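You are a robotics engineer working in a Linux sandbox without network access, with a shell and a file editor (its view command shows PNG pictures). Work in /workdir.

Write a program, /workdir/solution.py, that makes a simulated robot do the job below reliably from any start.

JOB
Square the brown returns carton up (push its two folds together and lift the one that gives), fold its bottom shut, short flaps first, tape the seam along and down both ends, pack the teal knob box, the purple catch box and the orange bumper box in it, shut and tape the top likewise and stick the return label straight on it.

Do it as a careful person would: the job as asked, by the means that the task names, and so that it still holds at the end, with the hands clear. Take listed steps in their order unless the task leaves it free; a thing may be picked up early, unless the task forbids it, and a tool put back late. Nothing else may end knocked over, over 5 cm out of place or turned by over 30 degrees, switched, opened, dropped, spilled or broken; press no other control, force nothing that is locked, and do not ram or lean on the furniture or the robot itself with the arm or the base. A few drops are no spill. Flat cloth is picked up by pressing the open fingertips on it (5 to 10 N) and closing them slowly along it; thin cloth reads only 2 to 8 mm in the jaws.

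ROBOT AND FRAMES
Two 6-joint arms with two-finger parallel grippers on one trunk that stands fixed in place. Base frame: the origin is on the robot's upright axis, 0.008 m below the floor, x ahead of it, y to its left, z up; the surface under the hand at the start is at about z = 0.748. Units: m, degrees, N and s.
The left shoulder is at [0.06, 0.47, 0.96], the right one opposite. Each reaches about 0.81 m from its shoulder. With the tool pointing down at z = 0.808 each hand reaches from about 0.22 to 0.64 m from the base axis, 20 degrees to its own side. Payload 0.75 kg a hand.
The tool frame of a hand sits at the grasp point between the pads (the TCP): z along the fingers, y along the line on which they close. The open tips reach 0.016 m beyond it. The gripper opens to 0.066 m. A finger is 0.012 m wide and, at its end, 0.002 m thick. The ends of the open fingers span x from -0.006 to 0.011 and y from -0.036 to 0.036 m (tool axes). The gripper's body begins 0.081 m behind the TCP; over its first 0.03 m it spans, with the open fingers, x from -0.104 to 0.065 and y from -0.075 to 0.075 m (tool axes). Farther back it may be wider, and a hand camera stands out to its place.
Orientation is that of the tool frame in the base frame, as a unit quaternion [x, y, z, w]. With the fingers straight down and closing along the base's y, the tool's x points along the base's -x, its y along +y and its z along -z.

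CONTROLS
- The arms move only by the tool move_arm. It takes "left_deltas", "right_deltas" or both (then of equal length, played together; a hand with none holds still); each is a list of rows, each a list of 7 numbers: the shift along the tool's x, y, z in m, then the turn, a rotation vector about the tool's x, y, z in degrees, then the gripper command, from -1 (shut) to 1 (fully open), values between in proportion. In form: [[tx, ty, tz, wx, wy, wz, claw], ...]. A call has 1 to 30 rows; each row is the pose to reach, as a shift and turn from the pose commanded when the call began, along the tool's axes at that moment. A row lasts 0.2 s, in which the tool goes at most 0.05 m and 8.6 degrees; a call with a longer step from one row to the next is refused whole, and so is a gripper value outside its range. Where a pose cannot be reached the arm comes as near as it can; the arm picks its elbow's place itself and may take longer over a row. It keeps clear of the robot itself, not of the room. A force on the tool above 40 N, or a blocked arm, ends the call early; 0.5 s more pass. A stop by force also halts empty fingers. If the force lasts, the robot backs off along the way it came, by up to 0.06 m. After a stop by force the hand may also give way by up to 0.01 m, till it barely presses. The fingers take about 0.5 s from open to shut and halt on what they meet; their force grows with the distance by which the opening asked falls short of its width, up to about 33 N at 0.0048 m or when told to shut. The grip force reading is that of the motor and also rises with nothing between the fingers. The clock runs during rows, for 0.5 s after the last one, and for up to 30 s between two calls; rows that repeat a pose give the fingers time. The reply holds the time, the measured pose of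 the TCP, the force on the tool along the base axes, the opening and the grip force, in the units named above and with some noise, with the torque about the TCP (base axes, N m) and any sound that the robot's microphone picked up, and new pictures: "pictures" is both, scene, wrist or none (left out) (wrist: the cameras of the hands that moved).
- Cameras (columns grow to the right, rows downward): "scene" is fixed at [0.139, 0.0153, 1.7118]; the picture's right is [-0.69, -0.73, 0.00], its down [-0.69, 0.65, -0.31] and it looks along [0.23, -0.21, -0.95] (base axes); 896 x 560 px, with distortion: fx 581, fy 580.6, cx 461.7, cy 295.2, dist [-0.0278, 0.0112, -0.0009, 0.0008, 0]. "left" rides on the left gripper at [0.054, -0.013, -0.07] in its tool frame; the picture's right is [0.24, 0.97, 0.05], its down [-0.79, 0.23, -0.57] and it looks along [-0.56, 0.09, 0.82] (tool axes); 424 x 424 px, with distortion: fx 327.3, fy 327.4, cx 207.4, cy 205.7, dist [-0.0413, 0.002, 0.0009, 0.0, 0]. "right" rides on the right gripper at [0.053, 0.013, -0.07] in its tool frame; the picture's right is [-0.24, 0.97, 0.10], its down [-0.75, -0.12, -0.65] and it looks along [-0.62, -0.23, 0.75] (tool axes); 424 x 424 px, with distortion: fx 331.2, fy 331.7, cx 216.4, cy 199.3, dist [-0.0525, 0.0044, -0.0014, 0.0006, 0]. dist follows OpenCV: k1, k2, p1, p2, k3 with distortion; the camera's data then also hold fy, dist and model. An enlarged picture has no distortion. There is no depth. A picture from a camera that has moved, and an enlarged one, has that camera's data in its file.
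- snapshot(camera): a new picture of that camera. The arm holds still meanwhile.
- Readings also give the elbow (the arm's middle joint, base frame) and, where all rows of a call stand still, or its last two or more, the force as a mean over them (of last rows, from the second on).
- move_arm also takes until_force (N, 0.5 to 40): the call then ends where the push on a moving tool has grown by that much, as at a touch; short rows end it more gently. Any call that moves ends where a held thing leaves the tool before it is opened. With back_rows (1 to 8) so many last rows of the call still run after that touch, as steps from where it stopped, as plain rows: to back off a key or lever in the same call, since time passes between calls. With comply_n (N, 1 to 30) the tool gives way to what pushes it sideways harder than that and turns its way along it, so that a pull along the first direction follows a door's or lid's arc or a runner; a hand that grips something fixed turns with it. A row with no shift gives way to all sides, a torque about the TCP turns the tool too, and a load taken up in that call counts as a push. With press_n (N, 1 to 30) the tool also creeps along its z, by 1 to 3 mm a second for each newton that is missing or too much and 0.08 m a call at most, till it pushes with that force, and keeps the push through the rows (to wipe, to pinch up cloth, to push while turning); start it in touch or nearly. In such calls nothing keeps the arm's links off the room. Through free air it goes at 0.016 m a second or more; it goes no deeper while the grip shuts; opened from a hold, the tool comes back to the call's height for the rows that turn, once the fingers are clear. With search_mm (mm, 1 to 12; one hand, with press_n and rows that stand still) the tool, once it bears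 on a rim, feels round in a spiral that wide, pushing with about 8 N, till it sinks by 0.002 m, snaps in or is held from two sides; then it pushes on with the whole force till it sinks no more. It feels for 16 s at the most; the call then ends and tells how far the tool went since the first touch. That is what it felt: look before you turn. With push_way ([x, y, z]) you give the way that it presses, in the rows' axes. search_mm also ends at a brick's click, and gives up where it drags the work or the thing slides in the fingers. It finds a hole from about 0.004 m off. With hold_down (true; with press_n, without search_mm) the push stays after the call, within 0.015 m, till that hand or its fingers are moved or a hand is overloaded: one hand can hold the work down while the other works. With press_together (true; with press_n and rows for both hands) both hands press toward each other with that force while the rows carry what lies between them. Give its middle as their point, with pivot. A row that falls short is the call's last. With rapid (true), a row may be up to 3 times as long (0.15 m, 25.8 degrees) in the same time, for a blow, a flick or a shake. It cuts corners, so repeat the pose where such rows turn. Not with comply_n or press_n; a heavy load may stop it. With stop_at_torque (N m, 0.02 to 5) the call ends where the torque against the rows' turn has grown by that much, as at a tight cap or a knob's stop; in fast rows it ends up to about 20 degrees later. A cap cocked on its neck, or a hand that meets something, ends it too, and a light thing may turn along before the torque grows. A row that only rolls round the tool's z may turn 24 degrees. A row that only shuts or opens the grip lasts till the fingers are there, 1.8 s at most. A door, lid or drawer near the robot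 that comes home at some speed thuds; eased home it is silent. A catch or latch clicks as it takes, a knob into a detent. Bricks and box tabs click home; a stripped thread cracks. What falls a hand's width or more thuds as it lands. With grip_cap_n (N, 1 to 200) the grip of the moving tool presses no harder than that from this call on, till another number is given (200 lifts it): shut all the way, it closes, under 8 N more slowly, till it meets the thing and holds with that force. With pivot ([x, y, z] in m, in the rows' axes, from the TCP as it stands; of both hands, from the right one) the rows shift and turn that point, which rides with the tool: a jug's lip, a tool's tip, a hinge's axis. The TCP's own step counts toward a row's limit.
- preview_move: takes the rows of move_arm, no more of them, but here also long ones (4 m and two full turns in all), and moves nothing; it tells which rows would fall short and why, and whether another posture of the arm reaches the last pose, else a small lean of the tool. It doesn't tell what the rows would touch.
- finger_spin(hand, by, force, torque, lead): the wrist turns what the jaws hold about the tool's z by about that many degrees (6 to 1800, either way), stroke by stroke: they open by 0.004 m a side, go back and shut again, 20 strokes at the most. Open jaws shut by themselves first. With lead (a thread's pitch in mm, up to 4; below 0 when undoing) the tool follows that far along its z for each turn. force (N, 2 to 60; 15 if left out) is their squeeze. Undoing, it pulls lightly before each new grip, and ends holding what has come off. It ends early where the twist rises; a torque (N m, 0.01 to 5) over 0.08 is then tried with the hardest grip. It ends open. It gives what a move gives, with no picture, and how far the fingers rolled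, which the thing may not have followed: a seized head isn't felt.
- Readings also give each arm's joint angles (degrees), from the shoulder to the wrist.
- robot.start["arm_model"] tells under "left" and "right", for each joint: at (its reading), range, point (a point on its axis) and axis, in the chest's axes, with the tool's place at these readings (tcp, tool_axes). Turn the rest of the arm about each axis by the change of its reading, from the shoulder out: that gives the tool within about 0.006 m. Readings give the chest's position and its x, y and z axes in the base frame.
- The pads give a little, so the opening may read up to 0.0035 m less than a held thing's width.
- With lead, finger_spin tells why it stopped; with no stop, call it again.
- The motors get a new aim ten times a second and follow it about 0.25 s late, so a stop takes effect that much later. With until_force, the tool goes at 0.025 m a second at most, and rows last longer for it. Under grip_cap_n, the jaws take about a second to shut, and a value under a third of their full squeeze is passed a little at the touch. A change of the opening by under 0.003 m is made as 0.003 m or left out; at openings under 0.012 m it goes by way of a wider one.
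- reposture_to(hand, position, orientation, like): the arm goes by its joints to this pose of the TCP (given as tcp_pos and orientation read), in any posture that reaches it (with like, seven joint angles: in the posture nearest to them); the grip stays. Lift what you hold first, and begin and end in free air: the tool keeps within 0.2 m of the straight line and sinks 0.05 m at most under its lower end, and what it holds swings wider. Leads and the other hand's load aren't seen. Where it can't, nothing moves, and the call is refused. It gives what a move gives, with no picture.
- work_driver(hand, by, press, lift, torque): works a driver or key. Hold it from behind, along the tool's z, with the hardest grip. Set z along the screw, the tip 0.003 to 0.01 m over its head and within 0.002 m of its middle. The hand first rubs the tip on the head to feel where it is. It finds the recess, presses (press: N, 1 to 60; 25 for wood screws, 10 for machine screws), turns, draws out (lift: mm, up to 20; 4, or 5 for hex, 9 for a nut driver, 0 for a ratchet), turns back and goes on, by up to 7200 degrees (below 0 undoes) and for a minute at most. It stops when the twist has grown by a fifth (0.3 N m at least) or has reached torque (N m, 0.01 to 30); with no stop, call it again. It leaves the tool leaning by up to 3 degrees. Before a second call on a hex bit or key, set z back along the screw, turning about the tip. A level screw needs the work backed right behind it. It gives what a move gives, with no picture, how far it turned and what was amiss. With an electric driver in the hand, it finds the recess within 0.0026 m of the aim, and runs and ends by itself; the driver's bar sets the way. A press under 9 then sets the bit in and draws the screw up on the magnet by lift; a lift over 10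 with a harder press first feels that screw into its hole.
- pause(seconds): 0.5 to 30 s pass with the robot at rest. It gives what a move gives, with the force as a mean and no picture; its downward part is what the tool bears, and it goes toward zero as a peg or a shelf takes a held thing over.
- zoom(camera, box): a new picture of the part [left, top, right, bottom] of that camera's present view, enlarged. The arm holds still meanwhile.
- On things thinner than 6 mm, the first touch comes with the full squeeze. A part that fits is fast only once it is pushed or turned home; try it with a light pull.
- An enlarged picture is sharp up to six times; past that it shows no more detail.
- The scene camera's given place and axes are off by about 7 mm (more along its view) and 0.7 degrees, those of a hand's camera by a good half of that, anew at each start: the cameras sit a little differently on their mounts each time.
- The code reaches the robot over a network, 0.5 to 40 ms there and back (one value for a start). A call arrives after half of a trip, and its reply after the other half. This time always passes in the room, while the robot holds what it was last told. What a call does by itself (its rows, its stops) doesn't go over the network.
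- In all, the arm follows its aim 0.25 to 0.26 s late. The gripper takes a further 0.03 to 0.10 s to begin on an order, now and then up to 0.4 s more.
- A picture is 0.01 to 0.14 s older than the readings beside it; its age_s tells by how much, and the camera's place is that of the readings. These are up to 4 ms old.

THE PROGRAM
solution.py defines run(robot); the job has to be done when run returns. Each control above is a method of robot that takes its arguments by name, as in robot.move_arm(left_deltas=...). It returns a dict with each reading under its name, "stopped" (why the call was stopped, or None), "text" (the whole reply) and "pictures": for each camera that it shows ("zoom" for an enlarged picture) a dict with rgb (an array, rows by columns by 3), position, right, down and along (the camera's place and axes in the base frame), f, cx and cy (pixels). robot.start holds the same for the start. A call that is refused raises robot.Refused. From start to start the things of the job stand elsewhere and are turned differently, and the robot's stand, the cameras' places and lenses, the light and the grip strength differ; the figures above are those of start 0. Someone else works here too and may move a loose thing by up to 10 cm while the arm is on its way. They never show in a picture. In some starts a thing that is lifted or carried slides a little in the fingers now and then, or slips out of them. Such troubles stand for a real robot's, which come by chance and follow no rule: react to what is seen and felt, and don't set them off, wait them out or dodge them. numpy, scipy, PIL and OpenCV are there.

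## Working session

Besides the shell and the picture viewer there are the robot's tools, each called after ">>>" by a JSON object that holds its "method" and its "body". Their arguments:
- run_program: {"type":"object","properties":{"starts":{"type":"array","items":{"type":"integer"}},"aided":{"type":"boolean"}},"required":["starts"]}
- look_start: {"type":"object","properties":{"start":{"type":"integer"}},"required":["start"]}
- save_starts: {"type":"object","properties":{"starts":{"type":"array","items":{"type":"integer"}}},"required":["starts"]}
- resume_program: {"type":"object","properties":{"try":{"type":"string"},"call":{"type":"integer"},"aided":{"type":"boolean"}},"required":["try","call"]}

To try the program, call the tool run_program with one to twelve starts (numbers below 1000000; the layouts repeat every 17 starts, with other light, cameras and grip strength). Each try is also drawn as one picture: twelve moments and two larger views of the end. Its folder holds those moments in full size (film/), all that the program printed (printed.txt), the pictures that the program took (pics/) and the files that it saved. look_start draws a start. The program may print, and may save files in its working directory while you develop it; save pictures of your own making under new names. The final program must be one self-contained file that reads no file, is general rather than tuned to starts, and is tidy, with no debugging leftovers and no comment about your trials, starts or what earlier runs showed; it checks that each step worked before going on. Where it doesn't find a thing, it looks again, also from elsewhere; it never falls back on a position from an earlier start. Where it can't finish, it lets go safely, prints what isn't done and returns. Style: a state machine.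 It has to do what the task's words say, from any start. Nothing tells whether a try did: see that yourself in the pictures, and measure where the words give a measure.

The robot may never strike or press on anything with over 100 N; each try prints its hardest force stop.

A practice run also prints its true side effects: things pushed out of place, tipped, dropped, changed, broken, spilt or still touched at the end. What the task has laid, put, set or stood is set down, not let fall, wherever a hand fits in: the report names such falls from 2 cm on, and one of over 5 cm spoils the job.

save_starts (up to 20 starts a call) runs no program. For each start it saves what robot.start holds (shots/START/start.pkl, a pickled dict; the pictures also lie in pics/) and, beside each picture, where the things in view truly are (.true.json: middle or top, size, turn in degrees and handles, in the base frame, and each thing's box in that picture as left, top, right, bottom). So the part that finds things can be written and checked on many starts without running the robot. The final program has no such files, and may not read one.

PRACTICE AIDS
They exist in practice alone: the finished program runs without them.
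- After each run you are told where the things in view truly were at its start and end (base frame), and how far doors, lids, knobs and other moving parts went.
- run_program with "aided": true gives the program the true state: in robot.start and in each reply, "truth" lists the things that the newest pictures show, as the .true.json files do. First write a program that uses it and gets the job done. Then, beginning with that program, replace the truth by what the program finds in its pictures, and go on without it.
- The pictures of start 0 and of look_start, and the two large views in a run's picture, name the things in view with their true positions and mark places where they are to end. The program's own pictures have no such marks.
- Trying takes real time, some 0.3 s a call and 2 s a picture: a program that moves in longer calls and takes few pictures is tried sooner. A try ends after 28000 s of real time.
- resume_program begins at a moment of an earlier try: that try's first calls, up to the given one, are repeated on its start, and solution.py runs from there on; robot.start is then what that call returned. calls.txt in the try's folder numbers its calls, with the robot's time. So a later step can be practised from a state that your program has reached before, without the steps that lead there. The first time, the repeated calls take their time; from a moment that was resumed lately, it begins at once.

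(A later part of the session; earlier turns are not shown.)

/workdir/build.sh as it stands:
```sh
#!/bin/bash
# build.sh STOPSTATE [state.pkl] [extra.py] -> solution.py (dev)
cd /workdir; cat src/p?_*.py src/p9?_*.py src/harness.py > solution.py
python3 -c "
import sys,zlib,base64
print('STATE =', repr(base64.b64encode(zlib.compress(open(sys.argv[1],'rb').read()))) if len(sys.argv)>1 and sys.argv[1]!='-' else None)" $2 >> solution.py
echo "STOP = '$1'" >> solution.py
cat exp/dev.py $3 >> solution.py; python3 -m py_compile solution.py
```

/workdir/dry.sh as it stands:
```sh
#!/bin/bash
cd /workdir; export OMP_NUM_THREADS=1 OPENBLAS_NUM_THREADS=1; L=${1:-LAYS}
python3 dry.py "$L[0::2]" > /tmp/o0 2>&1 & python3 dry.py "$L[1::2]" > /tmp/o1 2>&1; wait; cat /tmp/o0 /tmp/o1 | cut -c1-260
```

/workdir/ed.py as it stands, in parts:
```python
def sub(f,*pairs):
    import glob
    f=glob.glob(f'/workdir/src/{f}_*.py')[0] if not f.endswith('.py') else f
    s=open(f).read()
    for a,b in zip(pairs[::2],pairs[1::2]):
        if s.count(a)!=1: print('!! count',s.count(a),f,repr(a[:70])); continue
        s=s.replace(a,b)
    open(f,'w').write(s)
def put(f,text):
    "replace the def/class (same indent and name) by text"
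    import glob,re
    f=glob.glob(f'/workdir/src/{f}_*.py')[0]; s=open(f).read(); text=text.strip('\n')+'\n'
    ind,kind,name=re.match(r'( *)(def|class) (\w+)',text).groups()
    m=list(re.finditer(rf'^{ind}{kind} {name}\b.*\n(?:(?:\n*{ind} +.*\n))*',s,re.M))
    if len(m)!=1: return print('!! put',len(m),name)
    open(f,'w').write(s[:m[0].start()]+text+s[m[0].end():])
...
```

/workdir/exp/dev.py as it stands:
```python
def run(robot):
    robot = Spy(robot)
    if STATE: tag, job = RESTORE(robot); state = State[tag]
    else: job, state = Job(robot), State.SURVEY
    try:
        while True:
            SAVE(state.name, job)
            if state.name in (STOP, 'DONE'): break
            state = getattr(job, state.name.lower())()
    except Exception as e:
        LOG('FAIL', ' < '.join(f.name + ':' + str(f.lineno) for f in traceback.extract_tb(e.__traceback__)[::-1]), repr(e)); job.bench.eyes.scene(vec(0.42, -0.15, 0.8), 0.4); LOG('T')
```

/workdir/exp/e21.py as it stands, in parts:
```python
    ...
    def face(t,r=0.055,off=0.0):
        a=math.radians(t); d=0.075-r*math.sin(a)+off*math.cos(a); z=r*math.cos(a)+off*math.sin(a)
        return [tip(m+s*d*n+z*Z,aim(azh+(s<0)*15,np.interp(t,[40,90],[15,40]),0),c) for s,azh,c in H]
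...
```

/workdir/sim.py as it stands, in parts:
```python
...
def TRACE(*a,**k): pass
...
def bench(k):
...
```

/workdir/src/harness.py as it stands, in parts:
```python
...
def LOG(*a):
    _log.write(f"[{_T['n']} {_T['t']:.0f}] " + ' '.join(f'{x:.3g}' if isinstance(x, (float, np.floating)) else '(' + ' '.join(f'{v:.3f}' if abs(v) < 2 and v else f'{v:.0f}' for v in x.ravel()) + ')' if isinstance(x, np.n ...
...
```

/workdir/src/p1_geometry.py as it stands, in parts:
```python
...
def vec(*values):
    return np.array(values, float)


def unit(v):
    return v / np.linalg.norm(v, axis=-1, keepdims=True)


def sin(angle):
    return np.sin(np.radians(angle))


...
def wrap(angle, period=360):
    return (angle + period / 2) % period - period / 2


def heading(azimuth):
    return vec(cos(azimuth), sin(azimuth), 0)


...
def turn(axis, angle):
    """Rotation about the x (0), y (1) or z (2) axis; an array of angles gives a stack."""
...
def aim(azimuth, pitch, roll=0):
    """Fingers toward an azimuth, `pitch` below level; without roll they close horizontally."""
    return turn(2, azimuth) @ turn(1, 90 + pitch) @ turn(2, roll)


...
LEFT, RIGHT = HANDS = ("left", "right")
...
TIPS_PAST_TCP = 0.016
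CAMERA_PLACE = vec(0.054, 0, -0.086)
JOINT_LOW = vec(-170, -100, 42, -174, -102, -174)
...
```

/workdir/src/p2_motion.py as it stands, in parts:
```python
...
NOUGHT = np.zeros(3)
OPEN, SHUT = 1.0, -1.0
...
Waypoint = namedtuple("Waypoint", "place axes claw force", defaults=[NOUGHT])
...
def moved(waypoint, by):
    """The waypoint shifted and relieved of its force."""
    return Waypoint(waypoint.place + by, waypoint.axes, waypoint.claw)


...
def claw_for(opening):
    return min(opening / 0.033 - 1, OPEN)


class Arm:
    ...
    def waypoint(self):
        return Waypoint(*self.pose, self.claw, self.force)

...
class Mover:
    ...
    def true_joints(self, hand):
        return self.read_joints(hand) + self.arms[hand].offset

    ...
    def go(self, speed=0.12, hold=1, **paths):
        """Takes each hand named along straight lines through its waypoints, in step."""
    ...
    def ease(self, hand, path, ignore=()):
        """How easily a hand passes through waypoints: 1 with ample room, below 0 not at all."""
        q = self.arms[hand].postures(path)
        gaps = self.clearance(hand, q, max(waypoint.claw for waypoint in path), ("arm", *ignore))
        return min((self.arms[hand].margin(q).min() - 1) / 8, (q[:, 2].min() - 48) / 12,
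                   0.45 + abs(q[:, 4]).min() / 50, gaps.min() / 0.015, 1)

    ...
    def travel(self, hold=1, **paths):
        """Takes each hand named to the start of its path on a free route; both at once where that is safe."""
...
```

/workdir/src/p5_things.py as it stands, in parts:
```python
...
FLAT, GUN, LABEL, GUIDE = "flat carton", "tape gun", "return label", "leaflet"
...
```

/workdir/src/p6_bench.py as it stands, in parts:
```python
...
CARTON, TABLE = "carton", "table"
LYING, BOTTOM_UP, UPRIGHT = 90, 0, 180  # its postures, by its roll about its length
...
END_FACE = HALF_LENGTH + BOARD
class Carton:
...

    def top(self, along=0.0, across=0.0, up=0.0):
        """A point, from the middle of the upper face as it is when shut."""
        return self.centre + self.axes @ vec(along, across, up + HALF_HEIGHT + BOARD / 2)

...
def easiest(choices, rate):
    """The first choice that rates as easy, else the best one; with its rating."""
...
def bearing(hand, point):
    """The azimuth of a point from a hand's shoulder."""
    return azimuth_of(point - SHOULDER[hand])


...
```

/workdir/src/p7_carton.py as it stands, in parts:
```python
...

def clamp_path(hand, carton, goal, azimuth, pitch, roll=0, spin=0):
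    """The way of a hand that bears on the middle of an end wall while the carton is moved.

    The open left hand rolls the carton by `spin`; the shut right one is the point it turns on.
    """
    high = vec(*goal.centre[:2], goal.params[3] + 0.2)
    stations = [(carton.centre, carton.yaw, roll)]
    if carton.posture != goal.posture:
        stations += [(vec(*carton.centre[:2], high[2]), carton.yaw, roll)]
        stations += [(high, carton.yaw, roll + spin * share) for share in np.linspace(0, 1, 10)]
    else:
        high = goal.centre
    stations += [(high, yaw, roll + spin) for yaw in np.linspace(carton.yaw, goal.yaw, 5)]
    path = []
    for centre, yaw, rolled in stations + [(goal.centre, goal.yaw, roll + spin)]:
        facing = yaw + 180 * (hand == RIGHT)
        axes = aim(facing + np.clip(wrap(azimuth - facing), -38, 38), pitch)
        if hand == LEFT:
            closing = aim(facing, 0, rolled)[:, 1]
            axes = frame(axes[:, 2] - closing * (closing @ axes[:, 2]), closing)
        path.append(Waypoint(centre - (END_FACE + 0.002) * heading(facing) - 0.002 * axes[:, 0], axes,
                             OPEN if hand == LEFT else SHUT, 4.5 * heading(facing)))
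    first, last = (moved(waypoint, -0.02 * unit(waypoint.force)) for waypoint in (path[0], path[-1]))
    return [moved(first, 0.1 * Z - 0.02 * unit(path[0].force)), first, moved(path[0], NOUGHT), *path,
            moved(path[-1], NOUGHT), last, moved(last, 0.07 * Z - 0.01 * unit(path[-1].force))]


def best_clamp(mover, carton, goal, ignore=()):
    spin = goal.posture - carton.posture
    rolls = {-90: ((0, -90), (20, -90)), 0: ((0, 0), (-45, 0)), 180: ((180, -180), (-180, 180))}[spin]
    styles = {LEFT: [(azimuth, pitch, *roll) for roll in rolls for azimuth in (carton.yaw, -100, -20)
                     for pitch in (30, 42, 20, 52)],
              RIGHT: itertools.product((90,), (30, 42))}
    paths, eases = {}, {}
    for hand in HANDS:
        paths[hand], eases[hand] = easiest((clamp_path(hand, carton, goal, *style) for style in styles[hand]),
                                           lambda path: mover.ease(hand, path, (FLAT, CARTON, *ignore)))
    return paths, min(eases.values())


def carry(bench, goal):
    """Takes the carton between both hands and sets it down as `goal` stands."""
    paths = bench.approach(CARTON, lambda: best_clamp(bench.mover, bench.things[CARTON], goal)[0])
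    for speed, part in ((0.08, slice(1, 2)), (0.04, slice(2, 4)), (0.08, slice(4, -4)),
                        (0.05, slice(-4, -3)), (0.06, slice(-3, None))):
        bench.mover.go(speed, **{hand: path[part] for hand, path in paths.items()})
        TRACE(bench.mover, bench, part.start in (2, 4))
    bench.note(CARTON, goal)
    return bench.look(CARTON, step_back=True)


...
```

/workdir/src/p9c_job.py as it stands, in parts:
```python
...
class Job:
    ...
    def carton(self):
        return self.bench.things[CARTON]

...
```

```bash
cd /workdir; export OMP_NUM_THREADS=1 OPENBLAS_NUM_THREADS=1
python3 - <<'E'
from ed import *
put('p7','''
def clamp_path(hand, carton, goal, pitch, roll, spin):
    """The way of a hand that bears on an end wall while the carton is lifted, rolled and set down.

    The hand rolls by `spin` from `roll`. The left one is open and drives the roll with both fingers.
    """
    offset, reach = CLAMP_OFFSET[goal.posture], 0.028 * (hand == LEFT)
    high = vec(*goal.centre[:2], goal.params[3] + 0.18)
    stations = [(carton.centre, carton.yaw, 0, 40), (vec(*carton.centre[:2], high[2] - 0.02), carton.yaw, 0, 40)]
    rolling_yaw = min(carton.yaw, -55)
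    stations += [(high, rolling_yaw, share, 40 * (hand == RIGHT)) for share in np.linspace(0, 1, 9)]
    stations += [(high, (rolling_yaw + goal.yaw) / 2, 1, 25), (high - 0.02 * Z, goal.yaw, 1, 40),
                 (goal.centre + 0.002 * Z, goal.yaw, 1, 40)]
    path = []
    for centre, yaw, share, slant in stations:
        facing = yaw + 180 * (hand == RIGHT)
        rolled = turn(2, yaw) @ turn(0, (share - 1) * carton.roll_to(goal))
        point = centre - (END_FACE + 0.002) * heading(facing) + rolled @ offset
        wish = aim(facing if hand == LEFT else 90, pitch)[:, 2]
        place, axes = fingers_on(point, aim(facing, 0, roll + share * spin), wish, slant, reach)
        path.append(Waypoint(place, axes, claw_for(2 * reach), CLAMP_FORCE[goal.posture] * heading(facing)))
    first, last = (moved(waypoint, -0.02 * unit(waypoint.force)) for waypoint in (path[0], path[-1]))
    return [moved(first, 0.07 * Z - 0.02 * unit(path[0].force)), first, moved(path[0], NOUGHT), *path,
            moved(path[-1], NOUGHT), last, moved(last, 0.05 * Z - 0.01 * unit(path[-1].force))]
''')
put('p7','''
def best_clamp(mover, carton, goal, ignore=()):
    spin = carton.roll_to(goal)
    styles = {LEFT: itertools.product((30, 42, 18), [carton.posture - 90 if spin == -90 else 90], [spin]),
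              RIGHT: itertools.product((35, 45, 25), (90, -90, 50, -50, 130, -130), [-spin * (spin == -90)])}
    paths, eases = {}, {}
    for hand in HANDS:
        paths[hand], eases[hand] = easiest((clamp_path(hand, carton, goal, *style) for style in styles[hand]),
                                           lambda path: mover.ease(hand, path, (FLAT, CARTON, *ignore)))
    return paths, min(eases.values())
''')
sub('p7','''
def clamp_path(''','''
# For the posture that the carton is brought into: how hard it is clamped, and how far from the
# middles of its end walls, in its axes as it then stands.
CLAMP_FORCE = {BOTTOM_UP: 4.5, UPRIGHT: 6}
CLAMP_OFFSET = {BOTTOM_UP: 0.02 * Y, UPRIGHT: 0.008 * Z}


def fingers_on(point, flat, wish, slant, reach=0.0):
    """A hand's pose on a face, leaning from the axes `flat` toward the direction wished for.

    Only the pads have a hold, so it leans freely about their edge, by up to `slant`, but hardly
    across it. Of fingers opened to `reach` on each side, the leading one stays on the face.
    """
    x, y, z = wish @ flat
    about_edge = np.clip(-math.degrees(math.atan2(y, z)), -slant, slant)
    axes = flat @ turn(0, about_edge) @ turn(1, np.clip(math.degrees(math.asin(x)), -11, 11))
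    finger = np.sign(about_edge) * (reach + 0.001) * Y
    return point + flat @ finger - axes @ (finger + PAD_MIDDLE), axes


def clamp_path(''',"TRACE(bench.mover, bench, part.start in (2, 4))","TRACE(bench.mover, bench, part.start not in (1, -3))","(0.08, slice(4, -4)),","(0.08, slice(4, 6)), (0.08, slice(6, 10)), (0.08, slice(10, 14)), (0.08, slice(14, -4)),")
sub('p1',"CAMERA_PLACE =","PAD_MIDDLE = vec(0.003, 0, 0)\nCAMERA_PLACE =")
sub('p6',"    def top(self,",'''    def roll_to(self, other):
        return wrap(other.posture - self.posture)

    def top(self,''')
E
./dry.sh | grep -v "  spot\|  shift\|  drag"
```

```text
LAYOUT 0
    FAIL RETURN_GUN [] plan:254 < travel:279 < return_gun:120 < return_gun:91 Setback('there is no free path for the right arm')
    robot s 299 cpu 7
LAYOUT 2
    STAND_UP ['l: q3 108 q2=41@0 retur -6@0b15'] 2
    FAIL RETURN_GUN [] plan:254 < travel:279 < return_gun:120 < return_gun:91 Setback('there is no free path for the right arm')
    robot s 336 cpu 9
LAYOUT 4
    MAKE_ROOM ['l: q3 80 q6=-151@1 retur 3@1b7'] 5
    FAIL RETURN_GUN [] plan:254 < travel:279 < return_gun:120 < return_gun:91 Setback('there is no free path for the right arm')
    robot s 355 cpu 13
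LAYOUT 6
    FAIL TAKE_GUN [] go:182 < go:17 < take_gun:107 < take_gun:83 Setback("a move is beyond the right arm's reach")
    robot s 238 cpu 2
LAYOUT 9
    FAIL TURN_OVER [] travel:277 < approach:235 < carry:172 < set_up:38 < turn_over:95 Setback("a place is beyond the left arm's reach")
    robot s 351 cpu 8
LAYOUT 12
    FAIL RETURN_GUN [] plan:254 < travel:279 < return_gun:120 < return_gun:91 Setback('there is no free path for the right arm')
    robot s 352 cpu 9
LAYOUT 1
    FAIL RETURN_GUN [] plan:254 < travel:279 < return_gun:120 < return_gun:91 Setback('there is no free path for the right arm')
    robot s 337 cpu 12
LAYOUT 3
    MAKE_ROOM ['l: q3 102 q2=34@1 retur -9@1b20'] 4
    TURN_OVER ['l: q3 95 q6=150@0 shoul -2@0b5'] 2
    PACK ['l: q3 102 q2=28@0 retur -9@0b20'] 10
    STICK_LABEL ['ARMS -0.009', 'ARMS -0.009', 'l: q3 70 q2=60@1 orang -26@1b18'] 0
    robot s 787 cpu 33
LAYOUT 5
    OPEN_UP ['l: q3 48 q2=65@0 teal  -8@0b11'] 0
    STAND_UP ['l: q3 67 q2=51@1 teal  0@1b4'] 2
    FAIL TURN_OVER [] shift_box:88 < clear_boxes:106 < set_up:37 < turn_over:95 Setback('there is no free spot for the teal knob box')
    robot s 352 cpu 13
LAYOUT 7
    MAKE_ROOM ['l: q3 73 q2=51@1 retur -20@0b18'] 6
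    TAPE ['l: q3 49 q3=49@2 shoul 84@0b29'] 0
    PACK ['l: q3 60 q3=60@0 retur -20@0b18'] 7
    STICK_LABEL ['ARMS -0.009', 'ARMS -0.009', 'l: q3 70 q2=60@1 orang -28@1b18'] 0
    robot s 783 cpu 36
LAYOUT 10
    OPEN_UP ['l: q3 47 q2=63@0 teal  7@0b3'] 0
    FAIL STAND_UP [] go:182 < go:17 < carry:175 < set_up:38 < stand_up:66 Setback("a move is beyond the left arm's reach")
    robot s 143 cpu 2
LAYOUT 15
    FAIL MAKE_ROOM [] shift_box:88 < clear_boxes:106 < make_room:51 Setback('there is no free spot for the teal knob box')
    robot s 42 cpu 3
```

```bash
cd /workdir; ./build.sh RETURN_GUN runs/051_start0/state_063.pkl
```

```text
(no output)
```

>>> {"method": "resume_program", "body": {"try": "051_start0", "call": 63, "aided": true}}

```text
start 0: the program ran to its end; ended at 173 s after 32 calls; force stops 0; side effects: none; picture: runs/055_start0/film.png
truly, at the start (base frame, m): brown returns carton middle [0.357, -0.201, 0.75], turned -76.0 degrees; teal knob box middle [0.276, 0.021, 0.766], turned 25.0 degrees; brown returns carton inside top [0.313, -0.212, 0.826], turned -76.0 degrees; purple catch box middle [0.389, 0.064, 0.765], turned 85.0 degrees; orange bumper box middle [0.256, 0.129, 0.763], turned 48.0 degrees; return label middle [0.53, 0.081, 0.823], turned -108.0 degrees; door panel middle [0.395, 0.228, 0.763], turned 4.0 degrees; door panel middle [0.26, 0.218, 0.763], turned 4.0 degrees; label feeder middle [0.554, 0.073, 0.785], turned -108.0 degrees; brown returns carton front bottom flap middle [0.27, -0.223, 0.75], turned to 0.0 degrees (shut 90.0, open 0.0); brown returns carton left bottom flap middle [0.266, -0.188, 0.756], turned to 0.0 degrees (shut 90.0, open 0.0); brown returns carton left wall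 middle [0.348, -0.167, 0.756], turned to 2.0 degrees (shut 90.0, open 0.0); brown returns carton back wall middle [0.393, -0.346, 0.759], turned to 178.0 degrees (shut 90.0, open 0.0); brown returns carton back bottom flap middle [0.307, -0.368, 0.759], turned to 0.0 degrees (shut 90.0, open 0.0); brown returns carton left top flap middle [0.43, -0.146, 0.756], turned to 0.0 degrees (shut 90.0, open 0.0); brown returns carton front top flap middle [0.443, -0.179, 0.75], turned to 0.0 degrees (shut 90.0, open 0.0)
truly, at the end (base frame, m): brown returns carton middle [0.355, -0.206, 0.75], turned -67.0 degrees; teal knob box middle [0.276, 0.021, 0.766], turned 25.0 degrees; purple catch box middle [0.389, 0.064, 0.765], turned 85.0 degrees; orange bumper box middle [0.256, 0.129, 0.763], turned 48.0 degrees; return label middle [0.53, 0.081, 0.823], turned -108.0 degrees; brown returns carton back bottom flap middle [0.27, -0.234, 0.903], turned to 0.1 degrees (shut 90.0, open 0.0); brown returns carton back wall middle [0.352, -0.199, 0.903], turned to 87.1 degrees (shut 90.0, open 0.0); brown returns carton right bottom flap middle [0.319, -0.339, 0.826], turned to 0.0 degrees (shut 90.0, open 0.0); brown returns carton back top flap middle [0.434, -0.164, 0.902], turned to 1.5 degrees (shut 90.0, open 0.0); brown returns carton right wall middle [0.397, -0.306, 0.827], turned to 92.9 degrees (shut 90.0, open 0.0); brown returns carton left bottom flap middle [0.232, -0.133, 0.826], turned to 0.0 degrees (shut 90.0, open 0.0); brown returns carton right top flap middle [0.475, -0.272, 0.826], turned to 0.8 degrees (shut 90.0, open 0.0); brown returns carton left wall middle [0.31, -0.1, 0.826], turned to 92.9 degrees (shut 90.0, open 0.0); brown returns carton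 left top flap middle [0.388, -0.067, 0.826], turned to 0.1 degrees (shut 90.0, open 0.0); brown returns carton front bottom flap middle [0.273, -0.241, 0.75], turned to 1.1 degrees (shut 90.0, open 0.0); door panel middle [0.26, 0.218, 0.763], turned 4.0 degrees
truly, parts that move: brown returns carton front bottom flap turns from 90 (shut) to 0 (open) degrees: 0 at the start, 0 to 1.2 on the way, 1.1 at the end; brown returns carton left bottom flap turns from 90 (shut) to 0 (open) degrees: 0 at the start, 0 to 0 on the way, 0 at the end; brown returns carton left wall turns from 90 (shut) to 0 (open) degrees: 2 at the start, 2 to 103.4 on the way, 92.9 at the end; brown returns carton back wall turns from 90 (shut) to 0 (open) degrees: 178 at the start, 76.6 to 178 on the way, 87.1 at the end; brown returns carton back bottom flap turns from 90 (shut) to 0 (open) degrees: 0 at the start, 0 to 0.1 on the way, 0.1 at the end; brown returns carton left top flap turns from 90 (shut) to 0 (open) degrees: 0 at the start, -0.7 to 0.1 on the way, 0.1 at the end; brown returns carton front top flap turns from 90 (shut) to 0 (open) degrees: 0 at the start, 0 to 5.2 on the way, 1.2 at the end; brown returns carton right bottom flap turns from 90 (shut) to 0 (open) degrees: 0 at the start, 0 to 0 on the way, 0 at the end
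```

```bash
cd /workdir; ./L
```

```text
## runs/055_start0
[63 131] ==== STATE STAND_UP
[63 131] spot (0.350 -0.180 -37 0.749)
[67 136] carton (0.353 -0.199 -78 0.749 93 0 0 0 0) 0.442 0.442 | LW=93 RW=93 [0.354, -0.196, 0.75] y-78.0 t0
[68 138] t err [1, 0, 0] [0, 0, -1]
[70 140] T err [0, 0, 0] [-1, 2, 3] | LW=92 RW=92 [0.353, -0.195, 0.75] y-78.0 t0
[72 143] T err [-8, -4, 3] [-10, 14, 3] | LW=93 RW=93 [0.341, -0.191, 0.75] y-72.0 t0
[74 146] T err [-9, -6, 1] [-7, 13, 2] | LW=93 RW=93 [0.341, -0.191, 0.75] y-72.0 t0
[76 149] T err [-10, -6, 1] [-8, 12, 1] | LW=92 RW=92 [0.341, -0.191, 0.75] y-72.0 t0
[78 153] T err [19, 7, 1] [-15, 18, 6] | FT=5 LW=96 RW=96 [0.341, -0.191, 0.754] y-72.0 t5
[80 155] T err [19, 7, 2] [-11, 28, 28] | BT=13 FT=5 LW=103 RW=103 [0.34, -0.192, 0.754] y-72.0 t5
[81 157] t err [0, 3, -3] [1, 0, 0]
[86 165] carton (0.327 -0.192 -44 0.749 92 -5 -1.464 -4 -0.995) 0.0369 0.0409 | LW=93 RW=93 [0.355, -0.206, 0.75] y-67.0 t0
[90 168] carton (0.252 -0.242 -79 0.749 90 -2 -1.344 4 -3) 0.0588 0.0625 | LW=93 RW=93 [0.355, -0.206, 0.75] y-67.0 t0
[94 172] carton (0.325 -0.189 -45 0.749 89 -1.570 -1.964 -4 2) 0.042 0.0437 | LW=93 RW=93 [0.355, -0.206, 0.75] y-67.0 t0
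[94 172] FAIL look:1271 < carry:1467 < set_up:1901 < stand_up:1929 < run:2057 Setback('the carton was not found')
[95 172] T | LW=93 RW=93 [0.355, -0.206, 0.75] y-67.0 t0
```

```bash
cd /workdir; cat > exp/x.py <<'E'
def carry(bench, goal):
    m=bench.mover; P=best_clamp(m,bench.things[CARTON],goal)[0]
    for h in HANDS: LOG(h,P[h][3].axes.T@unit(P[h][3].force),P[h][3].place,P[h][3].claw)
    p=vec(0.36,-0.49,bench.table); az=bearing(RIGHT,p); t=heading(az+90); del m.obstacles[GUN]
    for ax in (0,-35,-15,15):
        o=[]
        for ay in (-28,-15,0,15,28):
            R=aim(az,90,90)@turn(0,ax)@turn(1,ay); w=Waypoint(p-R@PAD_MIDDLE+0.006*abs(sin(ay))*Z,R,SHUT,-6*Z)
            try:
                m.travel(right=[moved(w,0.03*Z)])
                r=[]
                for d in (1,-1):
                    m.go(0.05,2,right=[w,w._replace(place=w.place+0.025*d*t)]); r.append((m.arms[RIGHT].q-m.true_joints(RIGHT))[0])
                m.go(right=[moved(w,0.03*Z)]); o.append(round(np.radians(r[0]-r[1])/2*43/0.3/6,2))
            except Setback as e: o.append(str(e)[-20:])
        LOG(ax,R[:,2],[str(x) for x in o])
    raise Setback
E
./build.sh X runs/051_start0/state_063.pkl exp/x.py
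```

```text
(no output)
```

>>> {"method": "resume_program", "body": {"try": "051_start0", "call": 63, "aided": true}}

```text
start 0: the program ran to its end; ended at 292 s after 78 calls; force stops 2, the hardest at 42 N; side effects: none; picture: runs/056_start0/film.png
truly, at the start (base frame, m): brown returns carton middle [0.357, -0.201, 0.75], turned -76.0 degrees; teal knob box middle [0.276, 0.021, 0.766], turned 25.0 degrees; brown returns carton inside top [0.313, -0.212, 0.826], turned -76.0 degrees; purple catch box middle [0.389, 0.064, 0.765], turned 85.0 degrees; orange bumper box middle [0.256, 0.129, 0.763], turned 48.0 degrees; return label middle [0.53, 0.081, 0.823], turned -108.0 degrees; door panel middle [0.395, 0.228, 0.763], turned 4.0 degrees; door panel middle [0.26, 0.218, 0.763], turned 4.0 degrees; label feeder middle [0.554, 0.073, 0.785], turned -108.0 degrees; brown returns carton front bottom flap middle [0.27, -0.223, 0.75], turned to 0.0 degrees (shut 90.0, open 0.0); brown returns carton left bottom flap middle [0.266, -0.188, 0.756], turned to 0.0 degrees (shut 90.0, open 0.0); brown returns carton left wall middle [0.348, -0.167, 0.756], turned to 2.0 degrees (shut 90.0, open 0.0); brown returns carton back wall middle [0.393, -0.346, 0.759], turned to 178.0 degrees (shut 90.0, open 0.0); brown returns carton back bottom flap middle [0.307, -0.368, 0.759], turned to 0.0 degrees (shut 90.0, open 0.0); brown returns carton left top flap middle [0.43, -0.146, 0.756], turned to 0.0 degrees (shut 90.0, open 0.0); brown returns carton front top flap middle [0.443, -0.179, 0.75], turned to 0.0 degrees (shut 90.0, open 0.0)
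truly, at the end (base frame, m): brown returns carton middle [0.354, -0.196, 0.75], turned -78.0 degrees; teal knob box middle [0.276, 0.021, 0.766], turned 25.0 degrees; purple catch box middle [0.389, 0.064, 0.765], turned 85.0 degrees; orange bumper box middle [0.256, 0.129, 0.763], turned 48.0 degrees; return label middle [0.53, 0.081, 0.823], turned -108.0 degrees; brown returns carton right bottom flap middle [0.294, -0.32, 0.826], turned to 0.0 degrees (shut 90.0, open 0.0); brown returns carton right wall middle [0.377, -0.301, 0.827], turned to 92.8 degrees (shut 90.0, open 0.0); red tape gun middle [0.535, -0.559, 0.777], turned 21.0 degrees; brown returns carton right top flap middle [0.46, -0.283, 0.826], turned to 0.2 degrees (shut 90.0, open 0.0); brown returns carton front bottom flap middle [0.267, -0.215, 0.75], turned to 0.2 degrees (shut 90.0, open 0.0); brown returns carton left bottom flap middle [0.246, -0.101, 0.826], turned to 0.0 degrees (shut 90.0, open 0.0); brown returns carton back bottom flap middle [0.266, -0.208, 0.903], turned to 0.0 degrees (shut 90.0, open 0.0); brown returns carton back wall middle [0.352, -0.188, 0.903], turned to 87.2 degrees (shut 90.0, open 0.0); brown returns carton front top flap middle [0.441, -0.177, 0.75], turned to 0.4 degrees (shut 90.0, open 0.0); brown returns carton left wall middle [0.329, -0.083, 0.826], turned to 92.8 degrees (shut 90.0, open 0.0); brown returns carton back top flap middle [0.439, -0.169, 0.903], turned to 0.0 degrees (shut 90.0, open 0.0)
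truly, parts that move: brown returns carton front bottom flap turns from 90 (shut) to 0 (open) degrees: 0 at the start, 0 to 0.2 on the way, 0.2 at the end; brown returns carton left bottom flap turns from 90 (shut) to 0 (open) degrees: 0 at the start, 0 to 0 on the way, 0 at the end; brown returns carton left wall turns from 90 (shut) to 0 (open) degrees: 2 at the start, 2 to 92.8 on the way, 92.8 at the end; brown returns carton back wall turns from 90 (shut) to 0 (open) degrees: 178 at the start, 87.2 to 178 on the way, 87.2 at the end; brown returns carton back bottom flap turns from 90 (shut) to 0 (open) degrees: 0 at the start, 0 to 0 on the way, 0 at the end; brown returns carton left top flap turns from 90 (shut) to 0 (open) degrees: 0 at the start, 0 to 0 on the way, 0 at the end; brown returns carton front top flap turns from 90 (shut) to 0 (open) degrees: 0 at the start, 0 to 0.4 on the way, 0.4 at the end; brown returns carton right bottom flap turns from 90 (shut) to 0 (open) degrees: 0 at the start, 0 to 0 on the way, 0 at the end
```

```bash
cd /workdir; ./L
```

```text
## runs/056_start0
[63 131] ==== STATE STAND_UP
[63 131] spot (0.350 -0.180 -37 0.749)
[63 131] left (-0.191 -0.000 0.982) (0.328 -0.082 0.851) 0.697
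[63 131] right (0.141 0.582 0.801) (0.380 -0.307 0.848) -1
[84 175] 0 (0.031 0.468 -0.883) ['0.58', '0.51', '1.24', '0.31', '0.41']
[94 197]   !! {'stopped': 'stopped in row 7 (right hand): the force on the tool passed its limit at 42 N (the readings are from after the stop); the commanded pose is now the measured one', 'stopped in row 7 (r
[100 209]   !! {'stopped': 'stopped in row 9 (right hand): the force on the tool passed its limit at 41 N (the readings are from after the stop); the commanded pose is now the measured one', 'stopped in row 9 (
[100 209] -35 (0.537 0.435 -0.723) ['0.9', '1.14', 'now the measured one', '1.62', 'now the measured one']
[120 252] -15 (0.259 0.453 -0.853) ['0.23', '0.12', '1.23', '0.39', '0.46']
[140 292] 15 (-0.197 0.484 -0.853) ['0.24', '0.31', '0.86', '-0.01', '0.2']
[140 292] FAIL carry:2076 < set_up:1901 < stand_up:1929 < run:2057 Setback()
[141 292] T | LW=93 RW=93 [0.354, -0.196, 0.75] y-78.0 t0
```

```bash
cd /workdir && ls && wc -l src/*.py
```

```text
L
P
__pycache__
build.sh
cache
dry.py
dry.sh
ed.py
exp
last.sh
mk.sh
mont.py
off.py
pics
runs
shots
sim.py
solution.py
src
start0
v
   156 src/dev0.py
    67 src/harness.py
   203 src/p1_geometry.py
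   290 src/p2_motion.py
   210 src/p3_cameras.py
   151 src/p4_fitting.py
   191 src/p5_things.py
   244 src/p6_bench.py
   228 src/p7_carton.py
   131 src/p8_boxes.py
   173 src/p9_tape.py
    42 src/p9b_label.py
   116 src/p9c_job.py
  2202 total
```

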